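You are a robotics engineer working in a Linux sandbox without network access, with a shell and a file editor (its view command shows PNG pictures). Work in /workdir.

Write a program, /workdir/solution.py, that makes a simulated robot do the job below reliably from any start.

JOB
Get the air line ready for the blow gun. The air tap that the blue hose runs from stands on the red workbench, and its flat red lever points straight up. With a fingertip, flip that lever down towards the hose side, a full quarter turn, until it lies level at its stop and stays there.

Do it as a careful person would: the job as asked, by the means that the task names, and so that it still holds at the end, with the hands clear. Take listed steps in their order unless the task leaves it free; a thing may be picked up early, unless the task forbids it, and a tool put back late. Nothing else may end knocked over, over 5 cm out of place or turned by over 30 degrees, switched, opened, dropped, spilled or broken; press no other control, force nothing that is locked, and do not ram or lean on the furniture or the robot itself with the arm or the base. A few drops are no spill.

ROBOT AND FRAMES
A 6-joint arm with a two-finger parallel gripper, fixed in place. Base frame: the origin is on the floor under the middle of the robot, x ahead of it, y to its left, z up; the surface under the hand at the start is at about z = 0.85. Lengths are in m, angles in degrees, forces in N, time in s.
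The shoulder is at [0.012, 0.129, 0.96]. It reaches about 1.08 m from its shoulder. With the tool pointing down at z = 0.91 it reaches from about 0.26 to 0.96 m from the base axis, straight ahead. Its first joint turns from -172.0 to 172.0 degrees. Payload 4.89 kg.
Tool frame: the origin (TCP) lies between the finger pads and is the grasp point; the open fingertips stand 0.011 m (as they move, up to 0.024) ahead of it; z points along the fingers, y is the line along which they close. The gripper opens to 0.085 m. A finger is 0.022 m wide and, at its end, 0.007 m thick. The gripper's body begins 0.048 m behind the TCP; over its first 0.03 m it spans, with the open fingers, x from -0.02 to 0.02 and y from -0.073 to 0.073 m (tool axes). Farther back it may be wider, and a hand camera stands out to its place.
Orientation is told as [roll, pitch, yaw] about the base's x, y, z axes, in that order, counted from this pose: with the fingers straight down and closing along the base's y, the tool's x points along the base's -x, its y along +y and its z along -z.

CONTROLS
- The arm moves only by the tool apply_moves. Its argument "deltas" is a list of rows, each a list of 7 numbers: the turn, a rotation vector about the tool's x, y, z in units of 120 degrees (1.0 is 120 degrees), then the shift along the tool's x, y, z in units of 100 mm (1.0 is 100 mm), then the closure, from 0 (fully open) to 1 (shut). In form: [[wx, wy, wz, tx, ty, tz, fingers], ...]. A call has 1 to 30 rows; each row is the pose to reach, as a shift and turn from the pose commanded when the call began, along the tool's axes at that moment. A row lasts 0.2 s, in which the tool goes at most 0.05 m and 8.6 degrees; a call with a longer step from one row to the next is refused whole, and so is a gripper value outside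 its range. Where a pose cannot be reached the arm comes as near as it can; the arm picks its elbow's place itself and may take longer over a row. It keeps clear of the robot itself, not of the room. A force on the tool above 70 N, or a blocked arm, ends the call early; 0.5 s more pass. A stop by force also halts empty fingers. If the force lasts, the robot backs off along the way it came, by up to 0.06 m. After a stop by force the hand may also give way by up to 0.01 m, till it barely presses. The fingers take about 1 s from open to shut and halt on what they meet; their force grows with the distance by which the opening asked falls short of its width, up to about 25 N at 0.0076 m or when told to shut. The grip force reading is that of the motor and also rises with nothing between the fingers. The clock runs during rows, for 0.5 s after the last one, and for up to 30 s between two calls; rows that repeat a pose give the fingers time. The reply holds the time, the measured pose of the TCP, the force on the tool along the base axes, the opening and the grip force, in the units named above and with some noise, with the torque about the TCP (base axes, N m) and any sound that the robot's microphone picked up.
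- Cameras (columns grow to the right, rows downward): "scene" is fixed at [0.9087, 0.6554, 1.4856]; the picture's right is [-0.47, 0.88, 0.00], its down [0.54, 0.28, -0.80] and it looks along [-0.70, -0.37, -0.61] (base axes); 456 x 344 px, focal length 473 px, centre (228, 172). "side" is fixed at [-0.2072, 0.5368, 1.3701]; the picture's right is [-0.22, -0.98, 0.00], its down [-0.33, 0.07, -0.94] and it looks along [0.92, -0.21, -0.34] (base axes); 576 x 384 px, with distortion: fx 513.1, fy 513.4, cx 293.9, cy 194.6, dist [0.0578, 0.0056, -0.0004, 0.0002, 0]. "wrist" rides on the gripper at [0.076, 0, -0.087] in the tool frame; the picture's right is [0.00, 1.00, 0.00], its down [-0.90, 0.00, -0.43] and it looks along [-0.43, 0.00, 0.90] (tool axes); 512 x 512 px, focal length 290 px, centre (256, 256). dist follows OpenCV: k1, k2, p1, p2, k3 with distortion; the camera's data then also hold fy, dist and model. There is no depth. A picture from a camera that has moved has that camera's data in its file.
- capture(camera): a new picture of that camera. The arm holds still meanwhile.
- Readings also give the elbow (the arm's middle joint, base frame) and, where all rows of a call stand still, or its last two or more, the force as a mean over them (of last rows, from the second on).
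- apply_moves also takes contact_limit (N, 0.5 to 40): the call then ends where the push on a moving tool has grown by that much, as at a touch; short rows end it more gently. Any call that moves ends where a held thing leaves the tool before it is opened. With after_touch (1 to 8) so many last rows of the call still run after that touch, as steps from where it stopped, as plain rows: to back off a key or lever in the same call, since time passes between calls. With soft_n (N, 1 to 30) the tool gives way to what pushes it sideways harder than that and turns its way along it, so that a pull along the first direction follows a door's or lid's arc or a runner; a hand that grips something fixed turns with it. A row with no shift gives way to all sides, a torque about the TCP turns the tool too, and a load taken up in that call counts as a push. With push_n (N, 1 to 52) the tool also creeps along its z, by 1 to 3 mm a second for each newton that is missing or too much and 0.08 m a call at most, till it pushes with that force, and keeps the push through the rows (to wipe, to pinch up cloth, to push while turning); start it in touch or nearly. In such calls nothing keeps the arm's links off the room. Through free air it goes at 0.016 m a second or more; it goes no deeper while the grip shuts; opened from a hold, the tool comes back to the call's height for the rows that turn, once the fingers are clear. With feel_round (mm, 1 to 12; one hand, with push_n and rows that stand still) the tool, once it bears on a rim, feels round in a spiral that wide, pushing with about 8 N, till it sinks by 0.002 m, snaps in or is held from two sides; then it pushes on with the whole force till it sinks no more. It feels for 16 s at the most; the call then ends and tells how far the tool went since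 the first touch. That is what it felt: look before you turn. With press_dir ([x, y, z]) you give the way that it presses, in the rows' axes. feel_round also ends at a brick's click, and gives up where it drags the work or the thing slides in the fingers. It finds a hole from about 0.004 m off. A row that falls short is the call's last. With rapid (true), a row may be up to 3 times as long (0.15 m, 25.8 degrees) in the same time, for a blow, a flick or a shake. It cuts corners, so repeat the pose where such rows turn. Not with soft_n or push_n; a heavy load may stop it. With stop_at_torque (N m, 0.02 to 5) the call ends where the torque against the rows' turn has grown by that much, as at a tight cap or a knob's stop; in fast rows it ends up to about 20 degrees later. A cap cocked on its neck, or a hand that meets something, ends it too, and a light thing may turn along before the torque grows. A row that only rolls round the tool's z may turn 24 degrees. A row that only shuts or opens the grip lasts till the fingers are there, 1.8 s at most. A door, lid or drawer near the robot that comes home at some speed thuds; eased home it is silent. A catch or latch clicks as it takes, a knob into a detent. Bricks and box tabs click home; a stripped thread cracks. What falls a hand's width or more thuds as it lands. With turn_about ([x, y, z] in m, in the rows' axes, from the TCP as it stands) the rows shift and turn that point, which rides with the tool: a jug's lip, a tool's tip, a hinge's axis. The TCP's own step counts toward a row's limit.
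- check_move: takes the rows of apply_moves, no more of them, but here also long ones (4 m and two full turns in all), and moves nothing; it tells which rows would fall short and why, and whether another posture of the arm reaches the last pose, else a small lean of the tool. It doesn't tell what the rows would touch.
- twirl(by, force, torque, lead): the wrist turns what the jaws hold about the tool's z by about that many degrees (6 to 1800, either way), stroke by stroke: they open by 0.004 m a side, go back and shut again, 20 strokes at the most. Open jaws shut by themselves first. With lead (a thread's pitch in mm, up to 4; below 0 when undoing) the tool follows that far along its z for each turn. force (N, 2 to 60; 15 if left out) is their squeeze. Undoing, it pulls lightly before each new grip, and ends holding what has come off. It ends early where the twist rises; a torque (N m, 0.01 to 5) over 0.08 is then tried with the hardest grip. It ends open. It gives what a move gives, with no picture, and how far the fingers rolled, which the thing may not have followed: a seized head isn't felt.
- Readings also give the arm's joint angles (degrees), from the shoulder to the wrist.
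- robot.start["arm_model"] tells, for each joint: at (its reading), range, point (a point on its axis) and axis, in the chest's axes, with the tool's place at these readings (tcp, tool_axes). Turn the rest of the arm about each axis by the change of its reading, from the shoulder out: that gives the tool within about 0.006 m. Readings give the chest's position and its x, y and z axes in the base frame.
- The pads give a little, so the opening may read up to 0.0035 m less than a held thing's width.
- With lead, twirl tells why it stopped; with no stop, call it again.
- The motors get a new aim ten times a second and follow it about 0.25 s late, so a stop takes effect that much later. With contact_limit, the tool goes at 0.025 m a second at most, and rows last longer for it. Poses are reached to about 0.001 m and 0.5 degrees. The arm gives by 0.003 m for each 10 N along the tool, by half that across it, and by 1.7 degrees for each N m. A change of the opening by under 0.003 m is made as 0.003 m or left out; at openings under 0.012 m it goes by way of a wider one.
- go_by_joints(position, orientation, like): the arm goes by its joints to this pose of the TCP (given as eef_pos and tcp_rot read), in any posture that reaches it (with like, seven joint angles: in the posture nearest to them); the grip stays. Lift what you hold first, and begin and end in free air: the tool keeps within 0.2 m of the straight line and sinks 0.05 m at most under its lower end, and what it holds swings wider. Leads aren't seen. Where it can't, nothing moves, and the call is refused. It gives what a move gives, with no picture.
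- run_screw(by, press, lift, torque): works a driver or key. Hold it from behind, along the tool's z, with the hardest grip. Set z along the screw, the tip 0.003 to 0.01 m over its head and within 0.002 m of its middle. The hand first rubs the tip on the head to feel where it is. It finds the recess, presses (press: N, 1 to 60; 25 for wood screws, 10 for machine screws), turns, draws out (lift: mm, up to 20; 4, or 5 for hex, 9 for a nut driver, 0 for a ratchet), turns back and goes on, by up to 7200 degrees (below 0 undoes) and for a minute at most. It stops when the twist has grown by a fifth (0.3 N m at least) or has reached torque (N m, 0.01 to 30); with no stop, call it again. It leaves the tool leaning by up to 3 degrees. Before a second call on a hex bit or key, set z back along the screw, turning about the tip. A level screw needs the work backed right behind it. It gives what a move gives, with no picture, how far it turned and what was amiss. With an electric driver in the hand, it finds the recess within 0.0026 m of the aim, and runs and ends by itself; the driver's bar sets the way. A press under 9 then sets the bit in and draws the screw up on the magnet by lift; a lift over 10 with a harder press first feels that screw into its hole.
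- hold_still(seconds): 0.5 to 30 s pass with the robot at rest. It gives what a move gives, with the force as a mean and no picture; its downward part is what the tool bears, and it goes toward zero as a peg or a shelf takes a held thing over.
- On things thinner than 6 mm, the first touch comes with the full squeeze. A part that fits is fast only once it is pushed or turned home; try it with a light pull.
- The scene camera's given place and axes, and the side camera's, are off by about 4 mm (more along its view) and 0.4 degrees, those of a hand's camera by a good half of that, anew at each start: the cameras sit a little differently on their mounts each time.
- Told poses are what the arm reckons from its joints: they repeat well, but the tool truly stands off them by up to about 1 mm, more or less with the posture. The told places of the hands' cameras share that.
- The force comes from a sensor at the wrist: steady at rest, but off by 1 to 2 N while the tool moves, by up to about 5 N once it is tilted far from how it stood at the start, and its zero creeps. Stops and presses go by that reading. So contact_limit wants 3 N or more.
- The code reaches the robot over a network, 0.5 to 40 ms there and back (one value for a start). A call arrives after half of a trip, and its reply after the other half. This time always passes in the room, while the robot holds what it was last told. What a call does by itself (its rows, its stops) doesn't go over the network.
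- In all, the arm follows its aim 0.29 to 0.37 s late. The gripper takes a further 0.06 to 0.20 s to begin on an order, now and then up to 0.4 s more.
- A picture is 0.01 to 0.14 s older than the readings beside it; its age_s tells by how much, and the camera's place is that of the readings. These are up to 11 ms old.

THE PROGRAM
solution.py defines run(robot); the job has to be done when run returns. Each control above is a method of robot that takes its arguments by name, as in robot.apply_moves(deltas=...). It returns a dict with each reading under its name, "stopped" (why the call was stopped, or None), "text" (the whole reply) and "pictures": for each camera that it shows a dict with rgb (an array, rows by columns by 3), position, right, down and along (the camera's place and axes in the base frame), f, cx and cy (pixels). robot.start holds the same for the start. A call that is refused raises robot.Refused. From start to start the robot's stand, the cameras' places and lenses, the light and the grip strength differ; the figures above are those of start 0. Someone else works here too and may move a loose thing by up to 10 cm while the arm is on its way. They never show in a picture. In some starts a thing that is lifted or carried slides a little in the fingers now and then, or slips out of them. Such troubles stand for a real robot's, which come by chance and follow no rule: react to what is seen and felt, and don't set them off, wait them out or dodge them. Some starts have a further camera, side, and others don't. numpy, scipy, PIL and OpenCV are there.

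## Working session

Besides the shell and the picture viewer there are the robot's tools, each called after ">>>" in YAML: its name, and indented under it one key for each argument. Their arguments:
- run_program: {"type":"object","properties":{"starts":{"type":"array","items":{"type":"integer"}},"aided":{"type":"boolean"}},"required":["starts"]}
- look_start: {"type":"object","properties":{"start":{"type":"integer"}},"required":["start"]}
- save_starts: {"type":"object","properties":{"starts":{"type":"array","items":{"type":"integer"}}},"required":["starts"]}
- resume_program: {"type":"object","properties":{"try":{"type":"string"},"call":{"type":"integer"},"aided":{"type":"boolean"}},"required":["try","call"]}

Start 0 reads:
clock: 0.0
eef_pos: [0.4713, 0.295, 1.1628]
tcp_rot: [0.0, -0.1, 0.0]
ft_force: [0.0, 0.0, 0.0]
torque: [0.0, 0.0, 0.0]
gripper_width: 0.0851
grasp_force: 0.0
joint angles: [20.3, -0.5, 0.0, 87.6, 87.2, 90.0, 20.3]
elbow: [0.054, 0.0052, 1.3851]
chest position: [-0.0, 0.0002, 0.9599]
chest axes: [[1.0, -0.0004, 0.0], [0.0004, 1.0, 0.0], [0.0, 0.0, 1.0]]
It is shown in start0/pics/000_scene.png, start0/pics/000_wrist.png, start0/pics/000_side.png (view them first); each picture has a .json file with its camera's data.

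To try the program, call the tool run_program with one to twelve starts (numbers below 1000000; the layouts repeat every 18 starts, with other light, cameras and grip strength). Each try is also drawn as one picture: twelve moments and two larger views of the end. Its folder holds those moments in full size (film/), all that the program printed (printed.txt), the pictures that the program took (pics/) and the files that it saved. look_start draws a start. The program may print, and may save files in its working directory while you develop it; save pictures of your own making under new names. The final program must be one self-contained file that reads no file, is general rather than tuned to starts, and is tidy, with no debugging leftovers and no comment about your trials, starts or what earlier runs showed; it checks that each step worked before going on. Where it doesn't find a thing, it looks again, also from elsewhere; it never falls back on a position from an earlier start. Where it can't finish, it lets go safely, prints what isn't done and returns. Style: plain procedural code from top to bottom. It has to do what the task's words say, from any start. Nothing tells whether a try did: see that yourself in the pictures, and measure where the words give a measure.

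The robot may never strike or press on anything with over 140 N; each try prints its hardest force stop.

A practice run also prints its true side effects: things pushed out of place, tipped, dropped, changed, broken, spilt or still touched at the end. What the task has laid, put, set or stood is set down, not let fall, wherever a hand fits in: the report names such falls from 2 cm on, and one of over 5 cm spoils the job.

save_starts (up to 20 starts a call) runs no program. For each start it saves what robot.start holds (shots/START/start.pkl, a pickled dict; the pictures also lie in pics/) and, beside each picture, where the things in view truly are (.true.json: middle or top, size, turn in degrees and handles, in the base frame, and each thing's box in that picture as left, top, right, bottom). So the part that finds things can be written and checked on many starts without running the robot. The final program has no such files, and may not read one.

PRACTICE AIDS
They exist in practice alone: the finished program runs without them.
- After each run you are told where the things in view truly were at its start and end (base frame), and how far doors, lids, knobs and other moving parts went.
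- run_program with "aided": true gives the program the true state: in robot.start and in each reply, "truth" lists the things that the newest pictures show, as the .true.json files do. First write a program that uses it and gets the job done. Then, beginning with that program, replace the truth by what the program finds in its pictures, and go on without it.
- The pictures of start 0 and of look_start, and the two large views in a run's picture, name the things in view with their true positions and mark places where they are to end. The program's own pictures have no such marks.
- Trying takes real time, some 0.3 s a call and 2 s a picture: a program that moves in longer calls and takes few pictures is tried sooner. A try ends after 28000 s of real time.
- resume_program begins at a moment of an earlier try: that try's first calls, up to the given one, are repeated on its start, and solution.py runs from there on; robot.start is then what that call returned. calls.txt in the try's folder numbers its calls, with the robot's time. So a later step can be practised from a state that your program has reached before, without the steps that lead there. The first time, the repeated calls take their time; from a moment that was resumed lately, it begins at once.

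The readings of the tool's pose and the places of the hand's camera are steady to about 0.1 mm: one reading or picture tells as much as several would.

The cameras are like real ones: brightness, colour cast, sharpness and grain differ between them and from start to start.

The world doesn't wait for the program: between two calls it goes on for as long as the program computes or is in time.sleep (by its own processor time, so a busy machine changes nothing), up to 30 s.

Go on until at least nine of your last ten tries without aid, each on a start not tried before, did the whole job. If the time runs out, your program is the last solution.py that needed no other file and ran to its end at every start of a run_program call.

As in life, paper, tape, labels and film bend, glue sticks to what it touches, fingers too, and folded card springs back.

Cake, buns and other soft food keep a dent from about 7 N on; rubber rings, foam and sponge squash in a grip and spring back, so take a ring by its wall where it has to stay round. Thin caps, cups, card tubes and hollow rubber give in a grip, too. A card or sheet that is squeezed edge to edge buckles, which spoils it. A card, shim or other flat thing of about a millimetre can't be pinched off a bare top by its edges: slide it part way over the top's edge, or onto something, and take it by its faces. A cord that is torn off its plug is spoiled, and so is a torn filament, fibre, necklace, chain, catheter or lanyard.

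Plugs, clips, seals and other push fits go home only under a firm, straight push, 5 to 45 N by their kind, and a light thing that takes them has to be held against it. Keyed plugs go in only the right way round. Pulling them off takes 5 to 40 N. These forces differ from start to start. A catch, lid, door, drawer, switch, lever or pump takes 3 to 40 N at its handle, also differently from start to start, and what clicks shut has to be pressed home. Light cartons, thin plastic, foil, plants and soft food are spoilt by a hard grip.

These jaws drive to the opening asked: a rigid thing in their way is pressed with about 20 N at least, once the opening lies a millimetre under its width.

```bash
cd /workdir; ls -laR . | head -50; cat start0/pics/*.json
```

```text
.:
total 16
drwxr-xr-x  4 agent agent 4096 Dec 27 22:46 .
drwxr-xr-x 22 root  root  4096 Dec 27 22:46 ..
drwxr-xr-x  2 agent agent 4096 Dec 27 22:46 pics
drwxr-xr-x  3 agent agent 4096 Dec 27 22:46 start0

./pics:
total 8
drwxr-xr-x 2 agent agent 4096 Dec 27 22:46 .
drwxr-xr-x 4 agent agent 4096 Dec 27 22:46 ..

./start0:
total 12
drwxr-xr-x 3 agent agent 4096 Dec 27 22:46 .
drwxr-xr-x 4 agent agent 4096 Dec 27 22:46 ..
drwxr-xr-x 2 agent agent 4096 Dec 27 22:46 pics

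./start0/pics:
total 948
drwxr-xr-x 2 agent agent   4096 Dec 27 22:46 .
drwxr-xr-x 3 agent agent   4096 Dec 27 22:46 ..
-rw-r--r-- 1 agent agent    198 Jan  1  1970 000_scene.json
-rw-r--r-- 1 agent agent 227389 Jan  1  1970 000_scene.png
-rw-r--r-- 1 agent agent    278 Jan  1  1970 000_side.json
-rw-r--r-- 1 agent agent 339379 Jan  1  1970 000_side.png
-rw-r--r-- 1 agent agent    192 Jan  1  1970 000_wrist.json
-rw-r--r-- 1 agent agent 377048 Jan  1  1970 000_wrist.png
{"position": [0.9087, 0.6554, 1.4856], "right": [-0.4668, 0.8844, 0.0], "down": [0.5361, 0.2829, -0.7954], "along": [-0.7034, -0.3712, -0.6061], "f": 472.6, "cx": 228.0, "cy": 172.0, "age_s": 0.095}{"position": [-0.2072, 0.5368, 1.3701], "right": [-0.2185, -0.9758, 0.0], "down": [-0.3333, 0.0746, -0.9399], "along": [0.9172, -0.2054, -0.3415], "f": 513.1, "cx": 293.9, "cy": 194.6, "fy": 513.4, "dist": [0.0578, 0.0056, -0.0004, 0.0002, 0], "model": "radial", "age_s": 0.073}{"position": [0.3956, 0.294, 1.2499], "right": [-0.0008, 1.0, 0.0003], "down": [0.902, 0.0006, 0.4319], "along": [0.4319, 0.0006, -0.902], "f": 290.1, "cx": 256.0, "cy": 256.0, "age_s": 0.033}
```

View /workdir/start0/pics/000_scene.png

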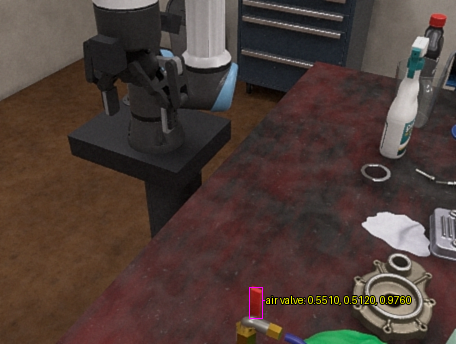

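View /workdir/start0/pics/000_wrist.png

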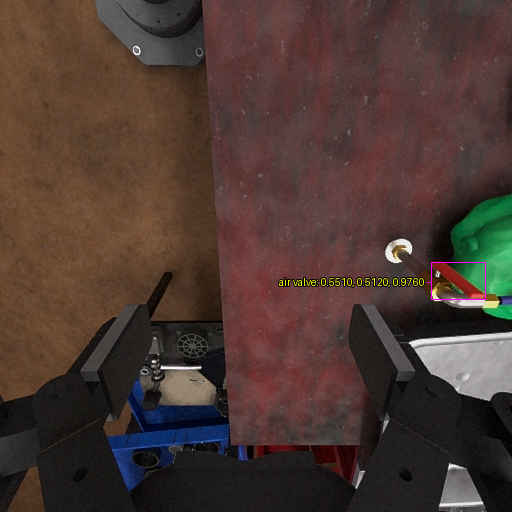

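View /workdir/start0/pics/000_side.png

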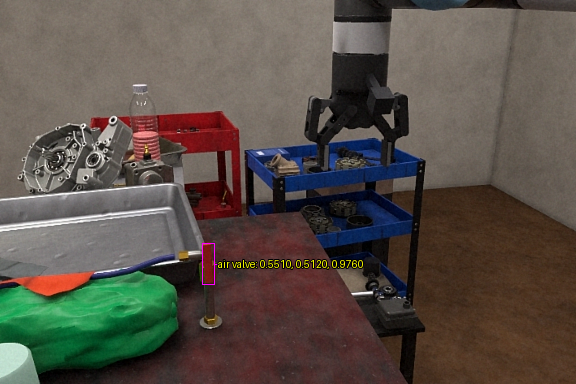

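>>> save_starts:
  starts: [0,1,2,3,4,5,6,7,8,9,10,11,12,13,14,15,16,17]

```text
shots/0: start.pkl, pics/000_scene.true.json, pics/000_wrist.true.json, pics/000_side.true.json
shots/1: start.pkl, pics/000_scene.true.json, pics/000_wrist.true.json, pics/000_side.true.json
shots/2: start.pkl, pics/000_scene.true.json, pics/000_wrist.true.json, pics/000_side.true.json
shots/3: start.pkl, pics/000_scene.true.json, pics/000_wrist.true.json, pics/000_side.true.json
shots/4: start.pkl, pics/000_scene.true.json, pics/000_wrist.true.json, pics/000_side.true.json
shots/5: start.pkl, pics/000_scene.true.json, pics/000_wrist.true.json, pics/000_side.true.json
shots/6: start.pkl, pics/000_scene.true.json, pics/000_wrist.true.json, pics/000_side.true.json
shots/7: start.pkl, pics/000_scene.true.json, pics/000_wrist.true.json, pics/000_side.true.json
shots/8: start.pkl, pics/000_scene.true.json, pics/000_wrist.true.json, pics/000_side.true.json
shots/9: start.pkl, pics/000_scene.true.json, pics/000_wrist.true.json, pics/000_side.true.json
shots/10: start.pkl, pics/000_scene.true.json, pics/000_wrist.true.json, pics/000_side.true.json
shots/11: start.pkl, pics/000_scene.true.json, pics/000_wrist.true.json, pics/000_side.true.json
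shots/12: start.pkl, pics/000_scene.true.json, pics/000_wrist.true.json, pics/000_side.true.json
shots/13: start.pkl, pics/000_scene.true.json, pics/000_wrist.true.json, pics/000_side.true.json
shots/14: start.pkl, pics/000_scene.true.json, pics/000_wrist.true.json, pics/000_side.true.json
shots/15: start.pkl, pics/000_scene.true.json, pics/000_wrist.true.json, pics/000_side.true.json
shots/16: start.pkl, pics/000_scene.true.json, pics/000_wrist.true.json, pics/000_side.true.json
shots/17: start.pkl, pics/000_scene.true.json, pics/000_wrist.true.json, pics/000_side.true.json
```

```bash
cd /workdir; ls -R shots | head -40; cat shots/0/pics/*.true.json; nproc; python -c "import cv2,scipy,numpy;print(cv2.__version__,scipy.__version__,numpy.__version__)"; pip list 2>/dev/null
```

```text
shots:
0
1
10
11
12
13
14
15
16
17
2
3
4
5
6
7
8
9

shots/0:
pics
start.pkl

shots/0/pics:
000_scene.json
000_scene.png
000_scene.true.json
000_side.json
000_side.png
000_side.true.json
000_wrist.json
000_wrist.png
000_wrist.true.json

shots/1:
pics
start.pkl

shots/1/pics:
{"time_s": 0.0, "things": [{"name": "air valve", "centre": [0.551, 0.512, 0.976], "handles": [[0.55, 0.512, 0.998]], "moves": "turns", "axis": [-1.0, 0.0, 0.0], "pivot": [0.555, 0.512, 0.95], "now": 0.0, "shut_open": [0.0, 90.0], "box": [249, 287, 262, 318]}]}{"time_s": 0.0, "things": [{"name": "air valve", "centre": [0.551, 0.512, 0.976], "handles": [[0.55, 0.512, 0.998]], "moves": "turns", "axis": [-1.0, 0.0, 0.0], "pivot": [0.555, 0.512, 0.95], "now": 0.0, "shut_open": [0.0, 90.0], "box": [202, 243, 214, 284]}]}{"time_s": 0.0, "things": [{"name": "air valve", "centre": [0.551, 0.512, 0.976], "handles": [[0.55, 0.512, 0.998]], "moves": "turns", "axis": [-1.0, 0.0, 0.0], "pivot": [0.555, 0.512, 0.95], "now": 0.0, "shut_open":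 [0.0, 90.0], "box": [431, 262, 485, 299]}]}2
4.12.0 1.16.1 2.3.5
```

```bash
cd /workdir; cat > show.py <<'E'
import pickle,json,glob,sys,numpy as np,cv2
for s in range(18):
    st=pickle.load(open(f'shots/{s}/start.pkl','rb'))
    t=None;seen=[]
    for c in st['pictures']:
        j=json.load(open(f'shots/{s}/pics/000_{c}.true.json'))
        if j['things']: t=j['things'];seen.append(c)
    print(s,st['eef_pos'],st['tcp_rot'],seen,[ (x['centre'],x['pivot'],x['axis'],x['handles']) for x in t] if t else None)
st=pickle.load(open(f'shots/0/start.pkl','rb'))
for k,v in st.items():
    if k!='pictures': print(k,repr(v))
print({k:(v if k!='rgb' else v.shape) for k,v in st['pictures']['side'].items()})
for g in range(6):
    rows=[]
    for s in range(g*3,g*3+3):
        ims=[]
        for c in ['scene','side','wrist']:
            im=cv2.imread(f'shots/{s}/pics/000_{c}.png')
            cv=np.zeros((512,600,3),np.uint8)
            if im is not None:
                h,w=im.shape[:2]; k=min(1,600/w,512/h)
                im=cv2.resize(im,None,fx=k,fy=k); cv[:im.shape[0],:im.shape[1]]=im
            cv2.putText(cv,f'{s} {c}',(5,20),0,0.7,(0,255,255),2)
            ims.append(cv)
        rows.append(np.hstack(ims))
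    cv2.imwrite(f'pics/m{g}.png',np.vstack(rows))
E
python show.py
```

```text
0 [0.4713, 0.295, 1.1628] [0.0, -0.1, 0.0] ['scene', 'wrist', 'side'] [([0.551, 0.512, 0.976], [0.555, 0.512, 0.95], [-1.0, 0.0, 0.0], [[0.55, 0.512, 0.998]])]
1 [0.3509, 0.3624, 1.1824] [0.0, 0.1, -0.1] ['scene', 'wrist', 'side'] [([0.551, 0.612, 0.976], [0.555, 0.612, 0.95], [-1.0, 0.0, 0.0], [[0.55, 0.612, 0.998]])]
2 [0.5107, 0.0852, 1.1334] [0.0, 0.0, 0.1] ['scene', 'wrist', 'side'] [([0.551, 0.562, 0.976], [0.555, 0.562, 0.95], [-1.0, 0.0, 0.0], [[0.55, 0.562, 0.998]])]Traceback (most recent call last):
  File "/workdir/show.py", line 8, in <module>
    print(s,st['eef_pos'],st['tcp_rot'],seen,[ (x['centre'],x['pivot'],x['axis'],x['handles']) for x in t] if t else None)
                                                            ~^^^^^^^^^
KeyError: 'pivot'
```

```bash
cd /workdir; sed -i "s/\[ (x\['centre'\],x\['pivot'\],x\['axis'\],x\['handles'\]) for x in t\] if t else None/[{k:v for k,v in x.items() if k not in ('box','shut_open','moves')} for x in t] if t else None/" show.py; python show.py
```

```text
0 [0.4713, 0.295, 1.1628] [0.0, -0.1, 0.0] ['scene', 'wrist', 'side'] [{'name': 'air valve', 'centre': [0.551, 0.512, 0.976], 'handles': [[0.55, 0.512, 0.998]], 'axis': [-1.0, 0.0, 0.0], 'pivot': [0.555, 0.512, 0.95], 'now': 0.0}]
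1 [0.3509, 0.3624, 1.1824] [0.0, 0.1, -0.1] ['scene', 'wrist', 'side'] [{'name': 'air valve', 'centre': [0.551, 0.612, 0.976], 'handles': [[0.55, 0.612, 0.998]], 'axis': [-1.0, 0.0, 0.0], 'pivot': [0.555, 0.612, 0.95], 'now': 0.0}]
2 [0.5107, 0.0852, 1.1334] [0.0, 0.0, 0.1] ['scene', 'wrist', 'side'] [{'name': 'air valve', 'centre': [0.551, 0.562, 0.976], 'handles': [[0.55, 0.562, 0.998]], 'axis': [-1.0, 0.0, 0.0], 'pivot': [0.555, 0.562, 0.95], 'now': 0.0}]
3 [0.2406, 0.3669, 1.1799] [0.0, 0.0, 0.0] ['scene', 'wrist', 'side'] [{'name': 'air valve', 'centre': [0.551, 0.512, 0.976], 'handles': [[0.55, 0.512, 0.998]], 'axis': [-1.0, 0.0, 0.0], 'pivot': [0.555, 0.512, 0.95], 'now': 0.0}, {'name': 'chrome collar', 'centre': [0.03, 0.56, 0.86], 'size': [0.062, 0.062, 0.02], 'yaw': -180.0, 'tilt': 0, 'foot_top_z': [0.85, 0.87]}, {'name': 'white rag', 'centre': [0.169, 0.64, 0.85], 'corners': [[0.186, 0.575, 0.85], [0.216, 0.693, 0.85], [0.138, 0.682, 0.85], [0.129, 0.608, 0.85]], 'top_z': 0.851, 'own_corners': [[0.213, 0.701, 0.851], [0.132, 0.677, 0.85], [0.135, 0.598, 0.85], [0.191, 0.579, 0.85]], 'lies_open': 1.0}, {'name': 'magneto cover', 'centre': [0.339, 0.665, 0.87], 'size': [0.164, 0.125, 0.041], 'yaw': -175.0, 'tilt': 0, 'foot_top_z': [0.85, 0.891]}]
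4 [0.2676, 0.4714, 1.1982] [0.0, 0.0, 0.1] ['scene', 'wrist', 'side'] [{'name': 'air valve', 'centre': [0.551, 0.612, 0.976], 'handles': [[0.55, 0.612, 0.998]], 'axis': [-1.0, 0.0, 0.0], 'pivot': [0.555, 0.612, 0.95], 'now': 0.0}, {'name': 'degreaser spray trigger', 'centre': [-0.073, 0.67, 1.075], 'handles': [[-0.066, 0.67, 1.07]], 'axis': [0.0, 1.0, 0.0], 'pivot': [-0.077, 0.67, 1.098], 'now': -0.0}, {'name': 'magneto cover', 'centre': [0.339, 0.765, 0.87], 'size': [0.164, 0.125, 0.041], 'yaw': -175.0, 'tilt': 0, 'foot_top_z': [0.85, 0.891]}]
5 [0.3543, 0.3154, 1.2248] [0.0, -0.1, 0.0] ['scene', 'wrist', 'side'] [{'name': 'air valve', 'centre': [0.551, 0.562, 0.976], 'handles': [[0.55, 0.562, 0.998]], 'axis': [-1.0, 0.0, 0.0], 'pivot': [0.555, 0.562, 0.95], 'now': 0.0}]
6 [0.3551, 0.2482, 1.1434] [0.0, 0.0, 0.0] ['scene', 'wrist', 'side'] [{'name': 'air valve', 'centre': [0.551, 0.512, 0.976], 'handles': [[0.55, 0.512, 0.998]], 'axis': [-1.0, 0.0, 0.0], 'pivot': [0.555, 0.512, 0.95], 'now': 0.0}]
7 [0.5339, 0.1883, 1.1658] [0.0, 0.0, 0.0] ['scene', 'wrist', 'side'] [{'name': 'air valve', 'centre': [0.551, 0.612, 0.976], 'handles': [[0.55, 0.612, 0.998]], 'axis': [-1.0, 0.0, 0.0], 'pivot': [0.555, 0.612, 0.95], 'now': 0.0}]
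8 [0.2493, 0.3646, 1.1896] [-0.1, 0.1, 0.0] ['scene', 'wrist', 'side'] [{'name': 'air valve', 'centre': [0.551, 0.562, 0.976], 'handles': [[0.55, 0.562, 0.998]], 'axis': [-1.0, 0.0, 0.0], 'pivot': [0.555, 0.562, 0.95], 'now': 0.0}, {'name': 'degreaser spray trigger', 'centre': [-0.073, 0.62, 1.075], 'handles': [[-0.066, 0.62, 1.07]], 'axis': [0.0, 1.0, 0.0], 'pivot': [-0.077, 0.62, 1.098], 'now': -0.0}]
9 [0.3339, 0.4708, 1.1681] [-0.1, 0.0, 0.0] ['scene', 'wrist', 'side'] [{'name': 'air valve', 'centre': [0.551, 0.512, 0.976], 'handles': [[0.55, 0.512, 0.998]], 'axis': [-1.0, 0.0, 0.0], 'pivot': [0.555, 0.512, 0.95], 'now': 0.0}, {'name': 'magneto cover', 'centre': [0.339, 0.665, 0.87], 'size': [0.164, 0.125, 0.041], 'yaw': -175.0, 'tilt': 0, 'foot_top_z': [0.85, 0.891]}, {'name': 'white rag', 'centre': [0.169, 0.64, 0.85], 'corners': [[0.186, 0.575, 0.85], [0.217, 0.693, 0.85], [0.138, 0.682, 0.85], [0.129, 0.608, 0.85]], 'top_z': 0.851, 'own_corners': [[0.213, 0.7, 0.851], [0.132, 0.677, 0.85], [0.136, 0.597, 0.85], [0.191, 0.579, 0.85]], 'lies_open': 1.0}, {'name': 'degreaser spray trigger', 'centre': [-0.073, 0.57, 1.075], 'handles': [[-0.066, 0.57, 1.07]], 'axis': [0.0, 1.0, 0.0], 'pivot': [-0.077, 0.57, 1.098], 'now': -0.0}, {'name': 'pale green tub', 'centre': [0.426, 0.795, 0.893], 'size': [0.096, 0.094, 0.085], 'yaw': 180.0, 'tilt': 180, 'foot_top_z': [0.85, 0.935]}, {'name': 'green plastic bag', 'centre': [0.562, 0.728, 0.903], 'size': [0.174, 0.327, 0.105], 'yaw': -178.0, 'tilt': 0, 'foot_top_z': [0.85, 0.955]}, {'name': 'chrome collar', 'centre': [0.03, 0.56, 0.86], 'size': [0.062, 0.062, 0.02], 'yaw': 180.0, 'tilt': 0, 'foot_top_z': [0.85, 0.87]}, {'name': 'valve cover', 'centre': [0.144, 0.735, 0.865], 'size': [0.118, 0.078, 0.031], 'yaw': -170.0, 'tilt':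 0, 'foot_top_z': [0.85, 0.881]}, {'name': 'orange rag', 'centre': [0.594, 0.774, 0.956], 'corners': [[0.6, 0.69, 0.96], [0.615, 0.851, 0.932], [0.591, 0.853, 0.962], [0.576, 0.7, 0.957]], 'top_z': 0.964, 'own_corners': [[0.615, 0.851, 0.932], [0.591, 0.853, 0.962], [0.561, 0.723, 0.954], [0.6, 0.69, 0.96]], 'lies_open': 0.95}]
10 [0.4879, 0.1151, 1.1723] [0.0, 0.0, 0.0] ['scene', 'wrist', 'side'] [{'name': 'air valve', 'centre': [0.551, 0.612, 0.976], 'handles': [[0.55, 0.612, 0.998]], 'axis': [-1.0, 0.0, 0.0], 'pivot': [0.555, 0.612, 0.95], 'now': 0.0}]
11 [0.2649, 0.3569, 1.1443] [0.0, 0.0, 0.1] ['scene', 'wrist', 'side'] [{'name': 'air valve', 'centre': [0.551, 0.562, 0.976], 'handles': [[0.55, 0.562, 0.998]], 'axis': [-1.0, 0.0, 0.0], 'pivot': [0.555, 0.562, 0.95], 'now': 0.0}, {'name': 'degreaser spray trigger', 'centre': [-0.073, 0.62, 1.075], 'handles': [[-0.066, 0.62, 1.07]], 'axis': [0.0, 1.0, 0.0], 'pivot': [-0.077, 0.62, 1.098], 'now': -0.0}, {'name': 'chrome collar', 'centre': [0.03, 0.61, 0.86], 'size': [0.062, 0.062, 0.02], 'yaw': 180.0, 'tilt': 0, 'foot_top_z': [0.85, 0.87]}]
12 [0.3645, 0.2831, 1.1485] [0.0, 0.0, 0.0] ['scene', 'wrist', 'side'] [{'name': 'air valve', 'centre': [0.551, 0.562, 0.976], 'handles': [[0.55, 0.562, 0.998]], 'axis': [-1.0, 0.0, 0.0], 'pivot': [0.555, 0.562, 0.95], 'now': 0.0}]
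13 [0.469, 0.2879, 1.1706] [0.0, 0.0, 0.0] ['scene', 'wrist', 'side'] [{'name': 'air valve', 'centre': [0.551, 0.562, 0.976], 'handles': [[0.55, 0.562, 0.998]], 'axis': [-1.0, 0.0, 0.0], 'pivot': [0.555, 0.562, 0.95], 'now': 0.0}]
14 [0.022, 0.4735, 1.2146] [0.0, 0.0, 0.0] ['scene', 'wrist', 'side'] [{'name': 'air valve', 'centre': [0.551, 0.562, 0.976], 'handles': [[0.55, 0.562, 0.998]], 'axis': [-1.0, 0.0, 0.0], 'pivot': [0.555, 0.562, 0.95], 'now': 0.0}, {'name': 'degreaser spray trigger', 'centre': [-0.073, 0.62, 1.075], 'handles': [[-0.066, 0.62, 1.07]], 'axis': [0.0, 1.0, 0.0], 'pivot': [-0.077, 0.62, 1.098], 'now': -0.0}, {'name': 'degreaser spray', 'centre': [-0.11, 0.62, 0.985], 'size': [0.111, 0.058, 0.27], 'yaw': 180.0, 'tilt': 0, 'foot_top_z': [0.85, 1.12]}, {'name': 'chrome collar', 'centre': [0.03, 0.61, 0.86], 'size': [0.062, 0.062, 0.02], 'yaw': -180.0, 'tilt': 0, 'foot_top_z': [0.85, 0.87]}, {'name': 'long flange bolt', 'centre': [-0.032, 0.706, 0.856], 'size': [0.047, 0.011, 0.013], 'yaw': -115.0, 'tilt': 30, 'foot_top_z': [0.847, 0.864]}, {'name': 'measuring jug', 'centre': [-0.26, 0.63, 0.922], 'size': [0.173, 0.12, 0.145], 'yaw': 20.0, 'tilt': 0, 'foot_top_z': [0.85, 0.995], 'handles': [[-0.184, 0.657, 0.93]]}]
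15 [0.3572, 0.2848, 1.1802] [0.1, 0.0, 0.0] ['scene', 'wrist', 'side'] [{'name': 'air valve', 'centre': [0.551, 0.562, 0.976], 'handles': [[0.55, 0.562, 0.998]], 'axis': [-1.0, 0.0, 0.0], 'pivot': [0.555, 0.562, 0.95], 'now': 0.0}]
16 [0.4561, 0.1658, 1.2016] [0.0, 0.0, 0.0] ['scene', 'wrist', 'side'] [{'name': 'air valve', 'centre': [0.551, 0.562, 0.976], 'handles': [[0.55, 0.562, 0.998]], 'axis': [-1.0, 0.0, 0.0], 'pivot': [0.555, 0.562, 0.95], 'now': 0.0}]
17 [0.4703, 0.0604, 1.2112] [0.0, 0.0, 0.1] ['scene', 'wrist', 'side'] [{'name': 'air valve', 'centre': [0.551, 0.562, 0.976], 'handles': [[0.55, 0.562, 0.998]], 'axis': [-1.0, 0.0, 0.0], 'pivot': [0.555, 0.562, 0.95], 'now': 0.0}]
stopped None
text 'clock: 0.0\neef_pos: [0.4713, 0.295, 1.1628]\ntcp_rot: [0.0, -0.1, 0.0]\nft_force: [0.0, 0.0, 0.0]\ntorque: [0.0, 0.0, 0.0]\ngripper_width: 0.0851\ngrasp_force: 0.0\njoint angles: [20.3, -0.5, 0.0, 87.6, 87.2, 90.0, 20.3]\nelbow: [0.054, 0.0052, 1.3851]\nchest position: [-0.0, 0.0002, 0.9599]\nchest axes: [[1.0, -0.0004, 0.0], [0.0004, 1.0, 0.0], [0.0, 0.0, 1.0]]'
clock 0.0
eef_pos [0.4713, 0.295, 1.1628]
tcp_rot [0.0, -0.1, 0.0]
ft_force [0.0, 0.0, 0.0]
torque [0.0, 0.0, 0.0]
gripper_width 0.0851
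grasp_force 0.0
joint angles [20.3, -0.5, 0.0, 87.6, 87.2, 90.0, 20.3]
elbow [0.054, 0.0052, 1.3851]
chest position [-0.0, 0.0002, 0.9599]
chest axes [[1.0, -0.0004, 0.0], [0.0004, 1.0, 0.0], [0.0, 0.0, 1.0]]
arm_model {'at': [20.32, -0.52, 0.0, 87.64, 87.22, 90.0, 20.31], 'range': [[-170.0, 170.0], [-95.0, 112.0], [0.0, 0.0], [2.0, 164.0], [-66.0, 273.0], [-170.0, 170.0], [-175.0, 175.0]], 'point': [[0.06, 0.0, 0.0], [0.0121, 0.1294, 0.0], [0.0121, 0.1294, 0.0], [0.054, 0.0052, 0.425], [0.4211, 0.1412, 0.4447], [0.377, 0.2603, 0.4447], [0.471, 0.295, 0.3448]], 'axis': [[0.0, 0.0, 1.0], [-0.3472, 0.9378, 0.0], [0.0, 0.0, 0.0], [-0.3472, 0.9378, 0.0], [0.3472, -0.9378, 0.0], [-0.9378, -0.3472, -0.0018], [0.0016, 0.0007, -1.0]], 'slides': [False, False, False, False, False, False, False], 'tcp': [0.4712, 0.2951, 0.2028], 'tool_axes': [[-1.0, -0.0001, -0.0016], [-0.0001, 1.0, 0.0007], [0.0016, 0.0007, -1.0]]}
{'position': array([-0.2072,  0.5368,  1.3701]), 'right': array([-0.2185, -0.9758,  0.    ]), 'down': array([-0.3333,  0.0746, -0.9399]), 'along': array([ 0.9172, -0.2054, -0.3415]), 'f': 513.1, 'cx': 293.9, 'cy': 194.6, 'fy': 513.4, 'dist': array([ 0.0578,  0.0056, -0.0004,  0.0002,  0.    ]), 'model': 'radial', 'age_s': 0.073, 'rgb': (384, 576, 3)}
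```

View /workdir/pics/m0.png

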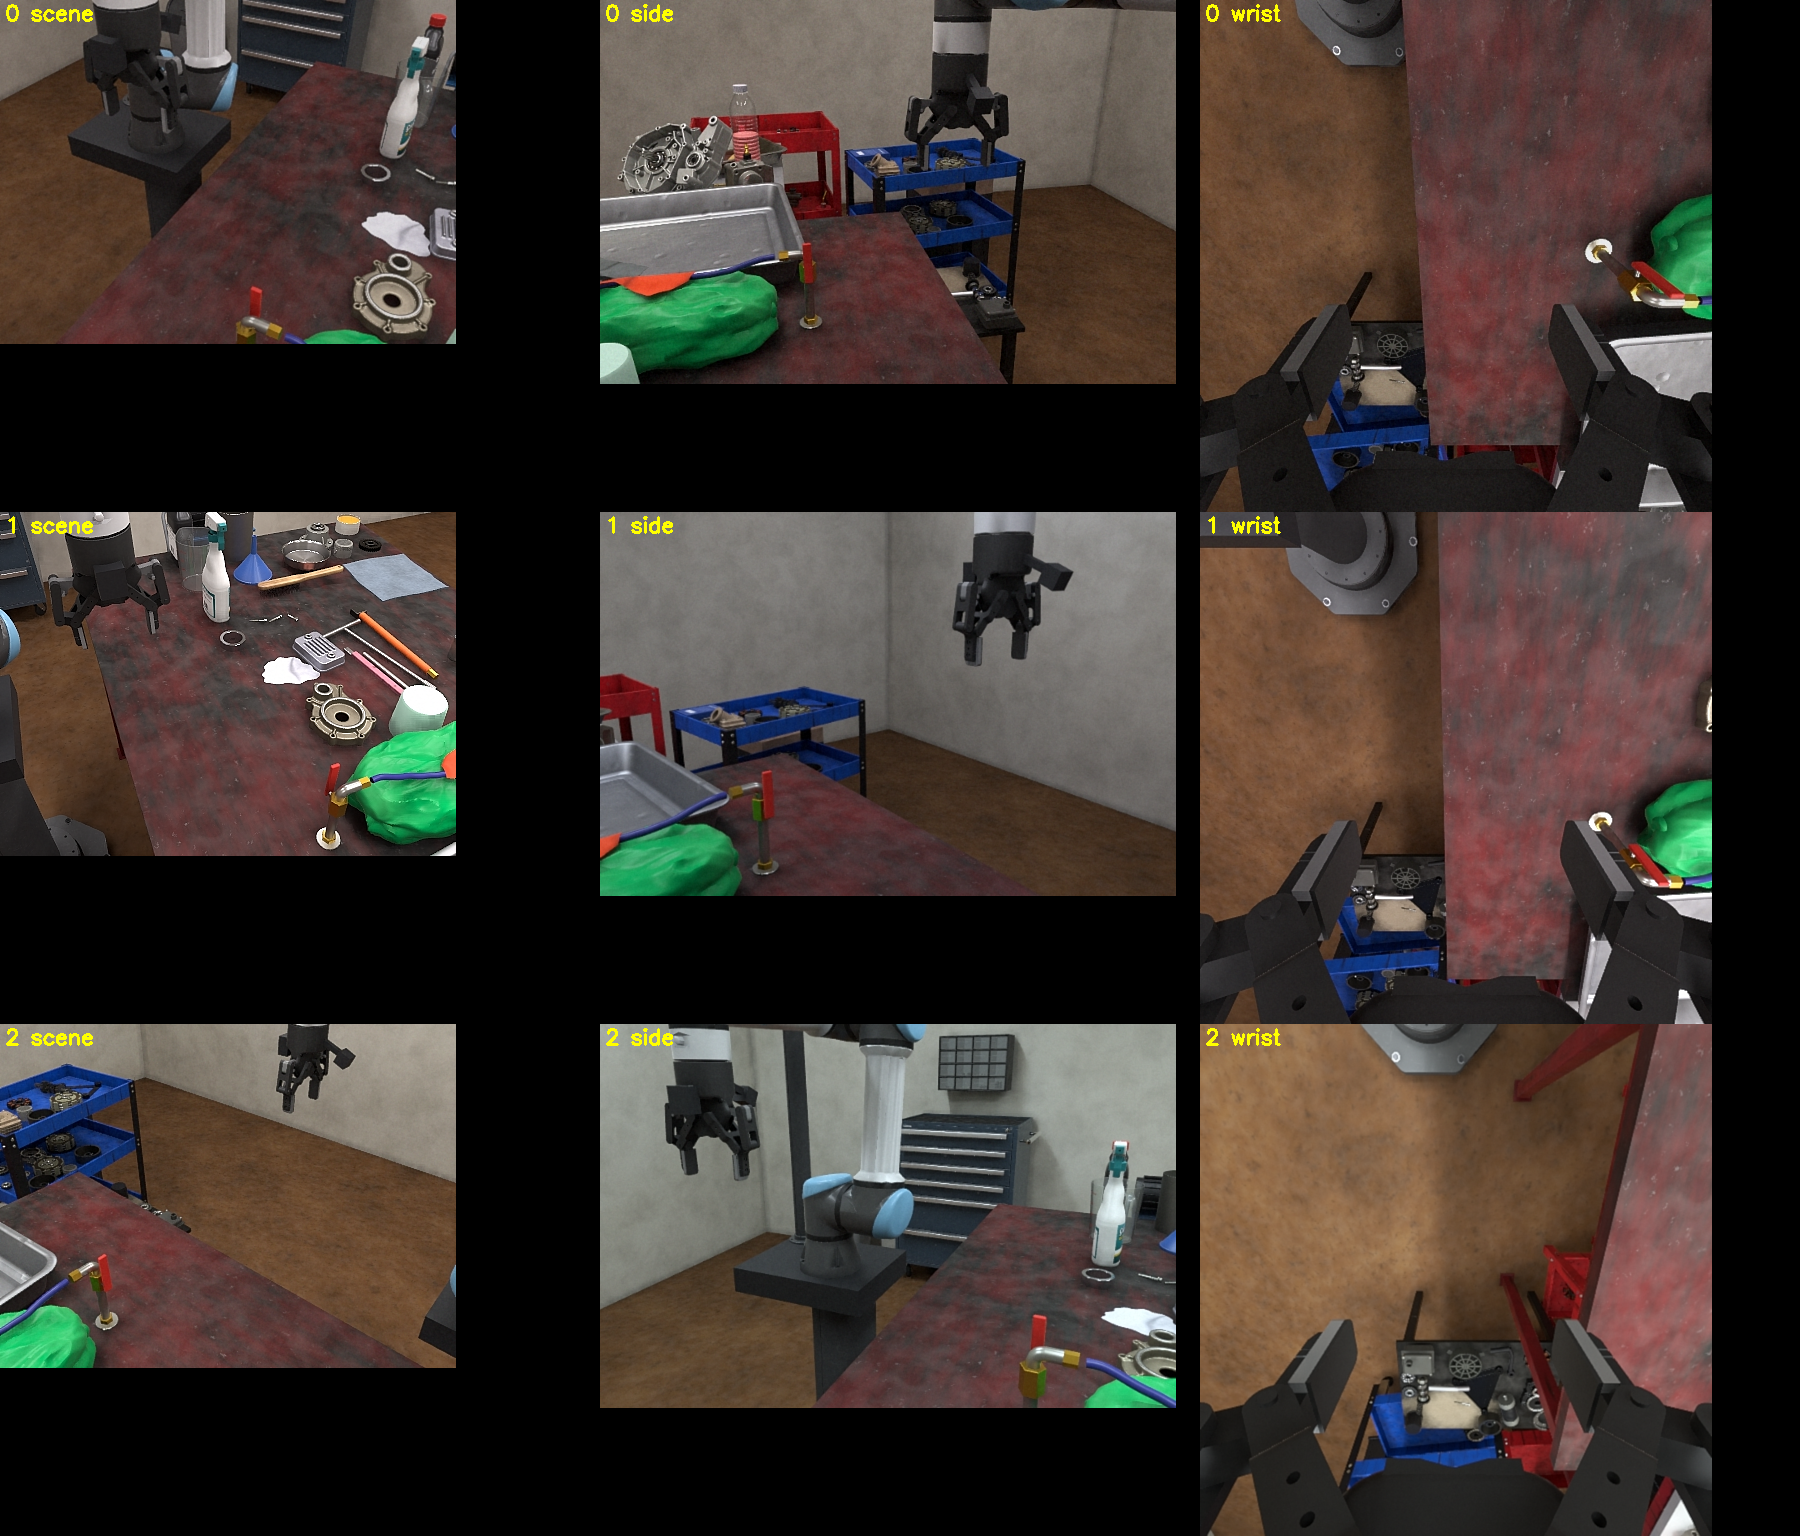

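View /workdir/pics/m1.png

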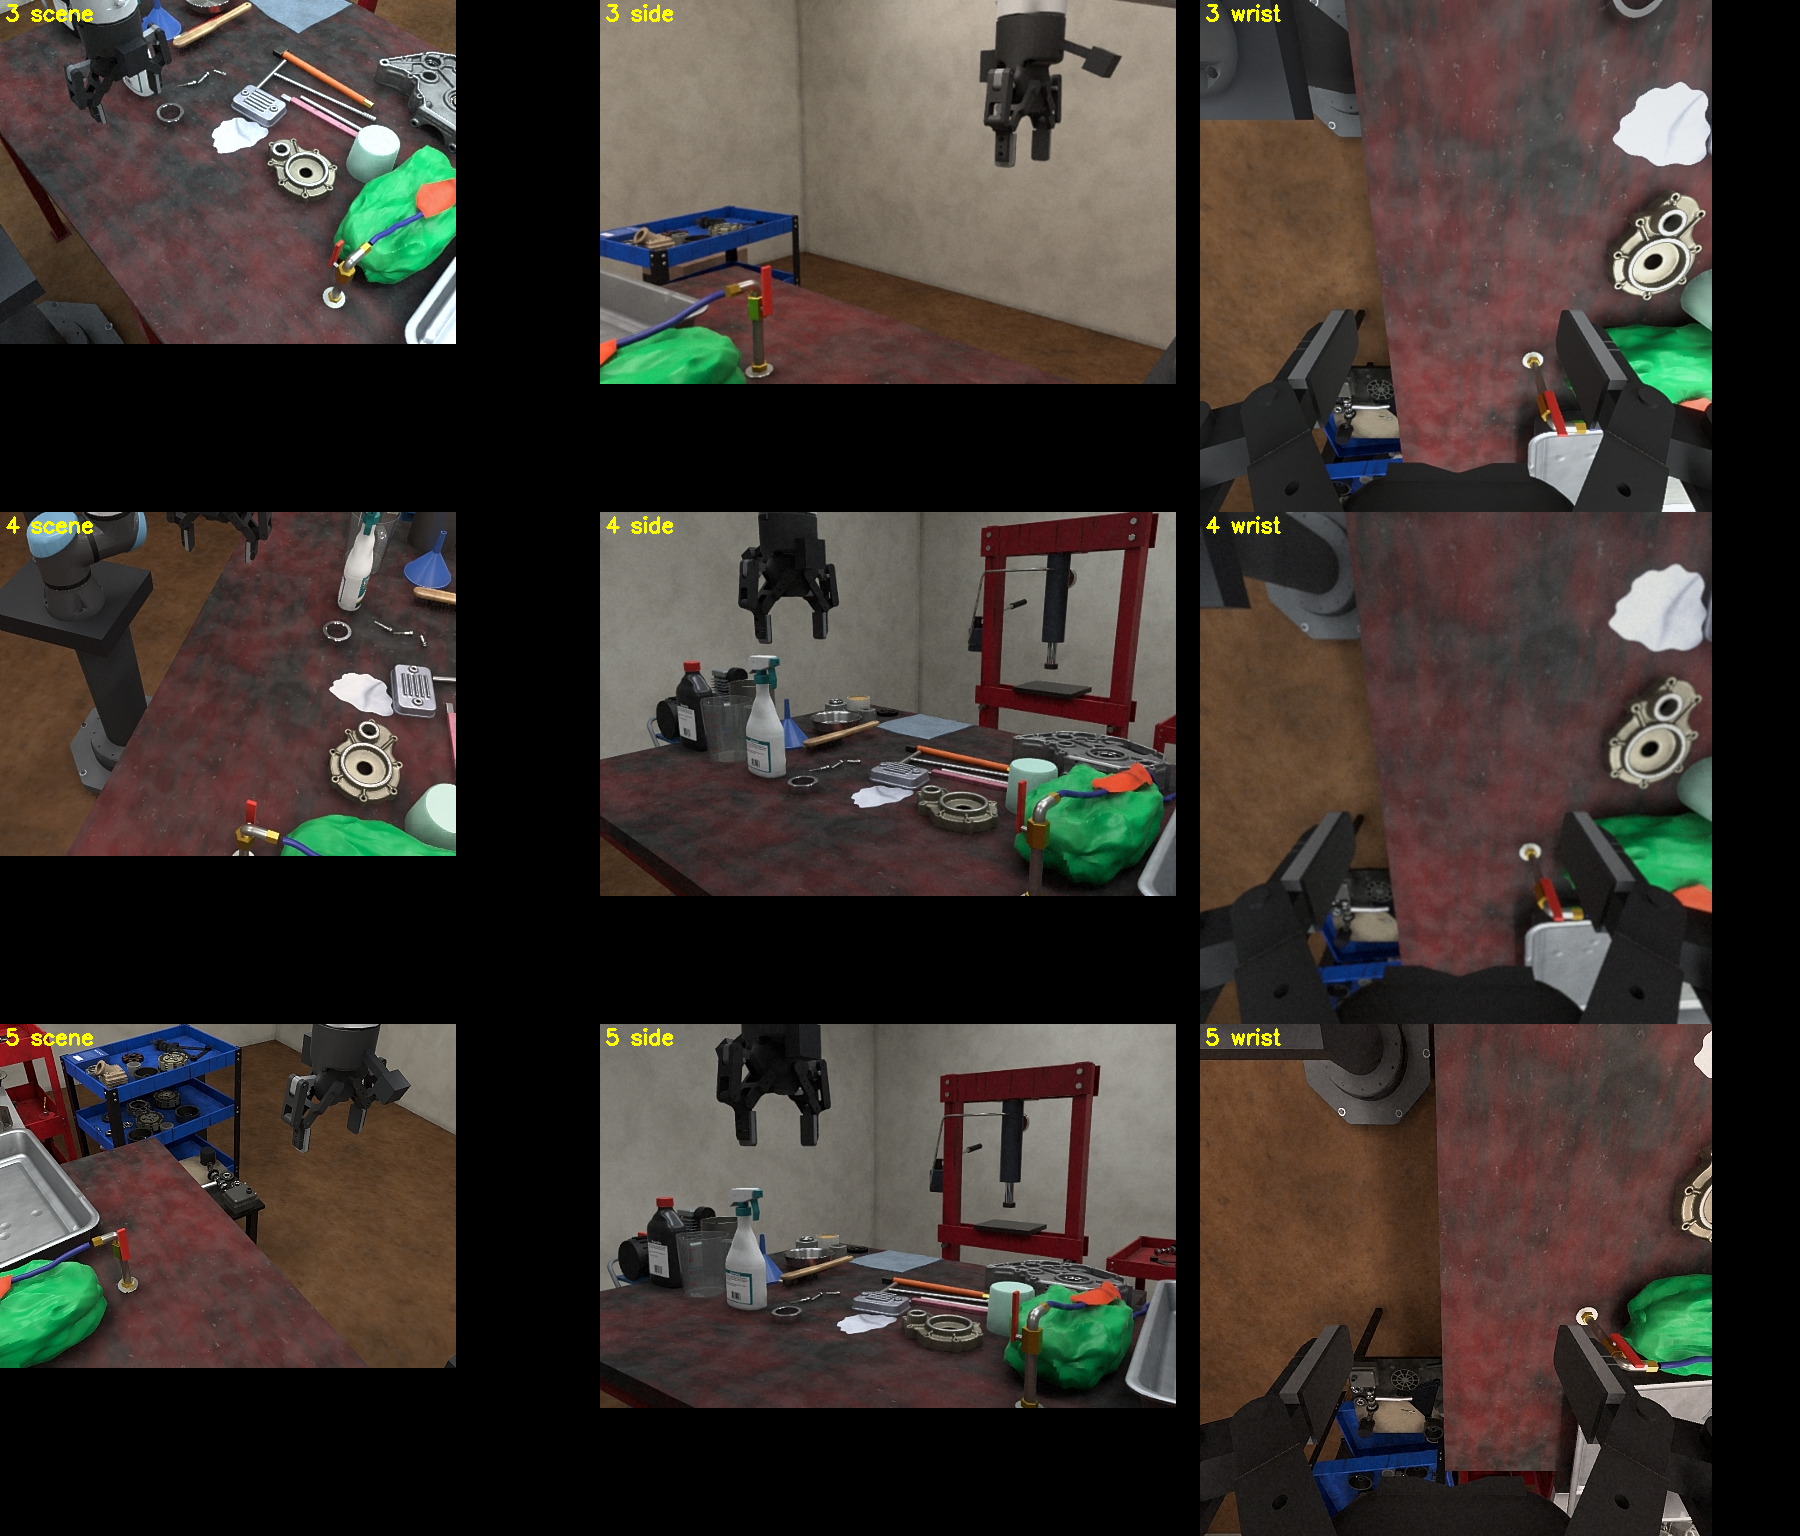

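View /workdir/pics/m4.png

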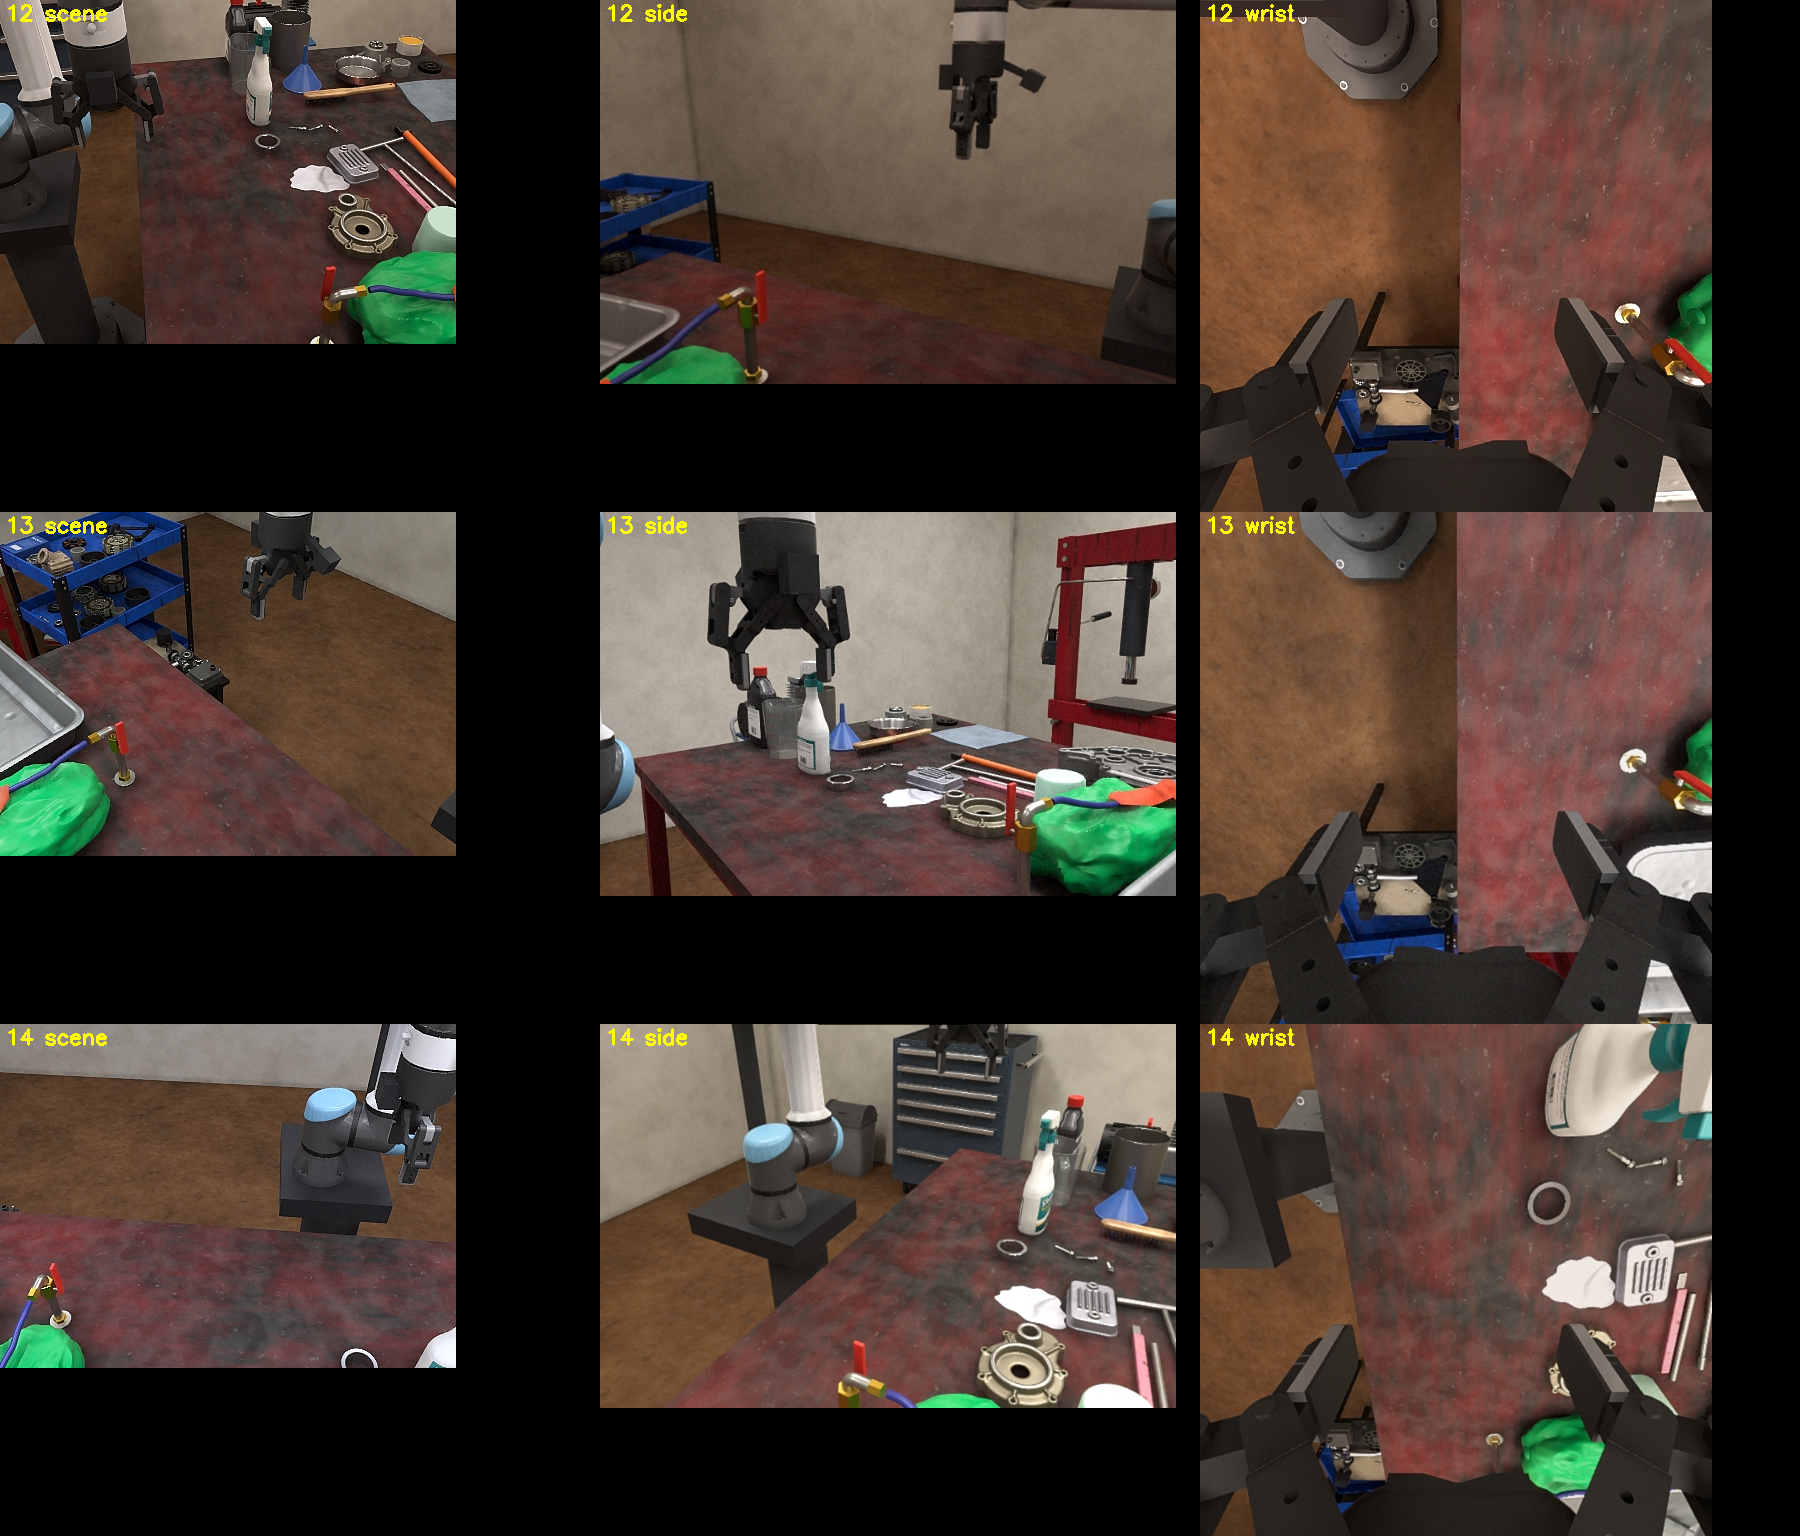

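>>> save_starts:
  starts: [18,19,20,21,22,23,24,25,26,27,28,29,30,31,32,33,34,35,36,37]

```text
shots/18: start.pkl, pics/000_scene.true.json, pics/000_wrist.true.json, pics/000_side.true.json
shots/19: start.pkl, pics/000_scene.true.json, pics/000_wrist.true.json, pics/000_side.true.json
shots/20: start.pkl, pics/000_scene.true.json, pics/000_wrist.true.json, pics/000_side.true.json
shots/21: start.pkl, pics/000_scene.true.json, pics/000_wrist.true.json, pics/000_side.true.json
shots/22: start.pkl, pics/000_scene.true.json, pics/000_wrist.true.json, pics/000_side.true.json
shots/23: start.pkl, pics/000_scene.true.json, pics/000_wrist.true.json, pics/000_side.true.json
shots/24: start.pkl, pics/000_scene.true.json, pics/000_wrist.true.json, pics/000_side.true.json
shots/25: start.pkl, pics/000_scene.true.json, pics/000_wrist.true.json, pics/000_side.true.json
shots/26: start.pkl, pics/000_scene.true.json, pics/000_wrist.true.json, pics/000_side.true.json
shots/27: start.pkl, pics/000_scene.true.json, pics/000_wrist.true.json, pics/000_side.true.json
shots/28: start.pkl, pics/000_scene.true.json, pics/000_wrist.true.json, pics/000_side.true.json
shots/29: start.pkl, pics/000_scene.true.json, pics/000_wrist.true.json, pics/000_side.true.json
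shots/30: start.pkl, pics/000_scene.true.json, pics/000_wrist.true.json, pics/000_side.true.json
shots/31: start.pkl, pics/000_scene.true.json, pics/000_wrist.true.json, pics/000_side.true.json
shots/32: start.pkl, pics/000_scene.true.json, pics/000_wrist.true.json, pics/000_side.true.json
shots/33: start.pkl, pics/000_scene.true.json, pics/000_wrist.true.json, pics/000_side.true.json
shots/34: start.pkl, pics/000_scene.true.json, pics/000_wrist.true.json, pics/000_side.true.json
shots/35: start.pkl, pics/000_scene.true.json, pics/000_wrist.true.json, pics/000_side.true.json
shots/36: start.pkl, pics/000_scene.true.json, pics/000_wrist.true.json, pics/000_side.true.json
shots/37: start.pkl, pics/000_scene.true.json, pics/000_wrist.true.json, pics/000_side.true.json
```

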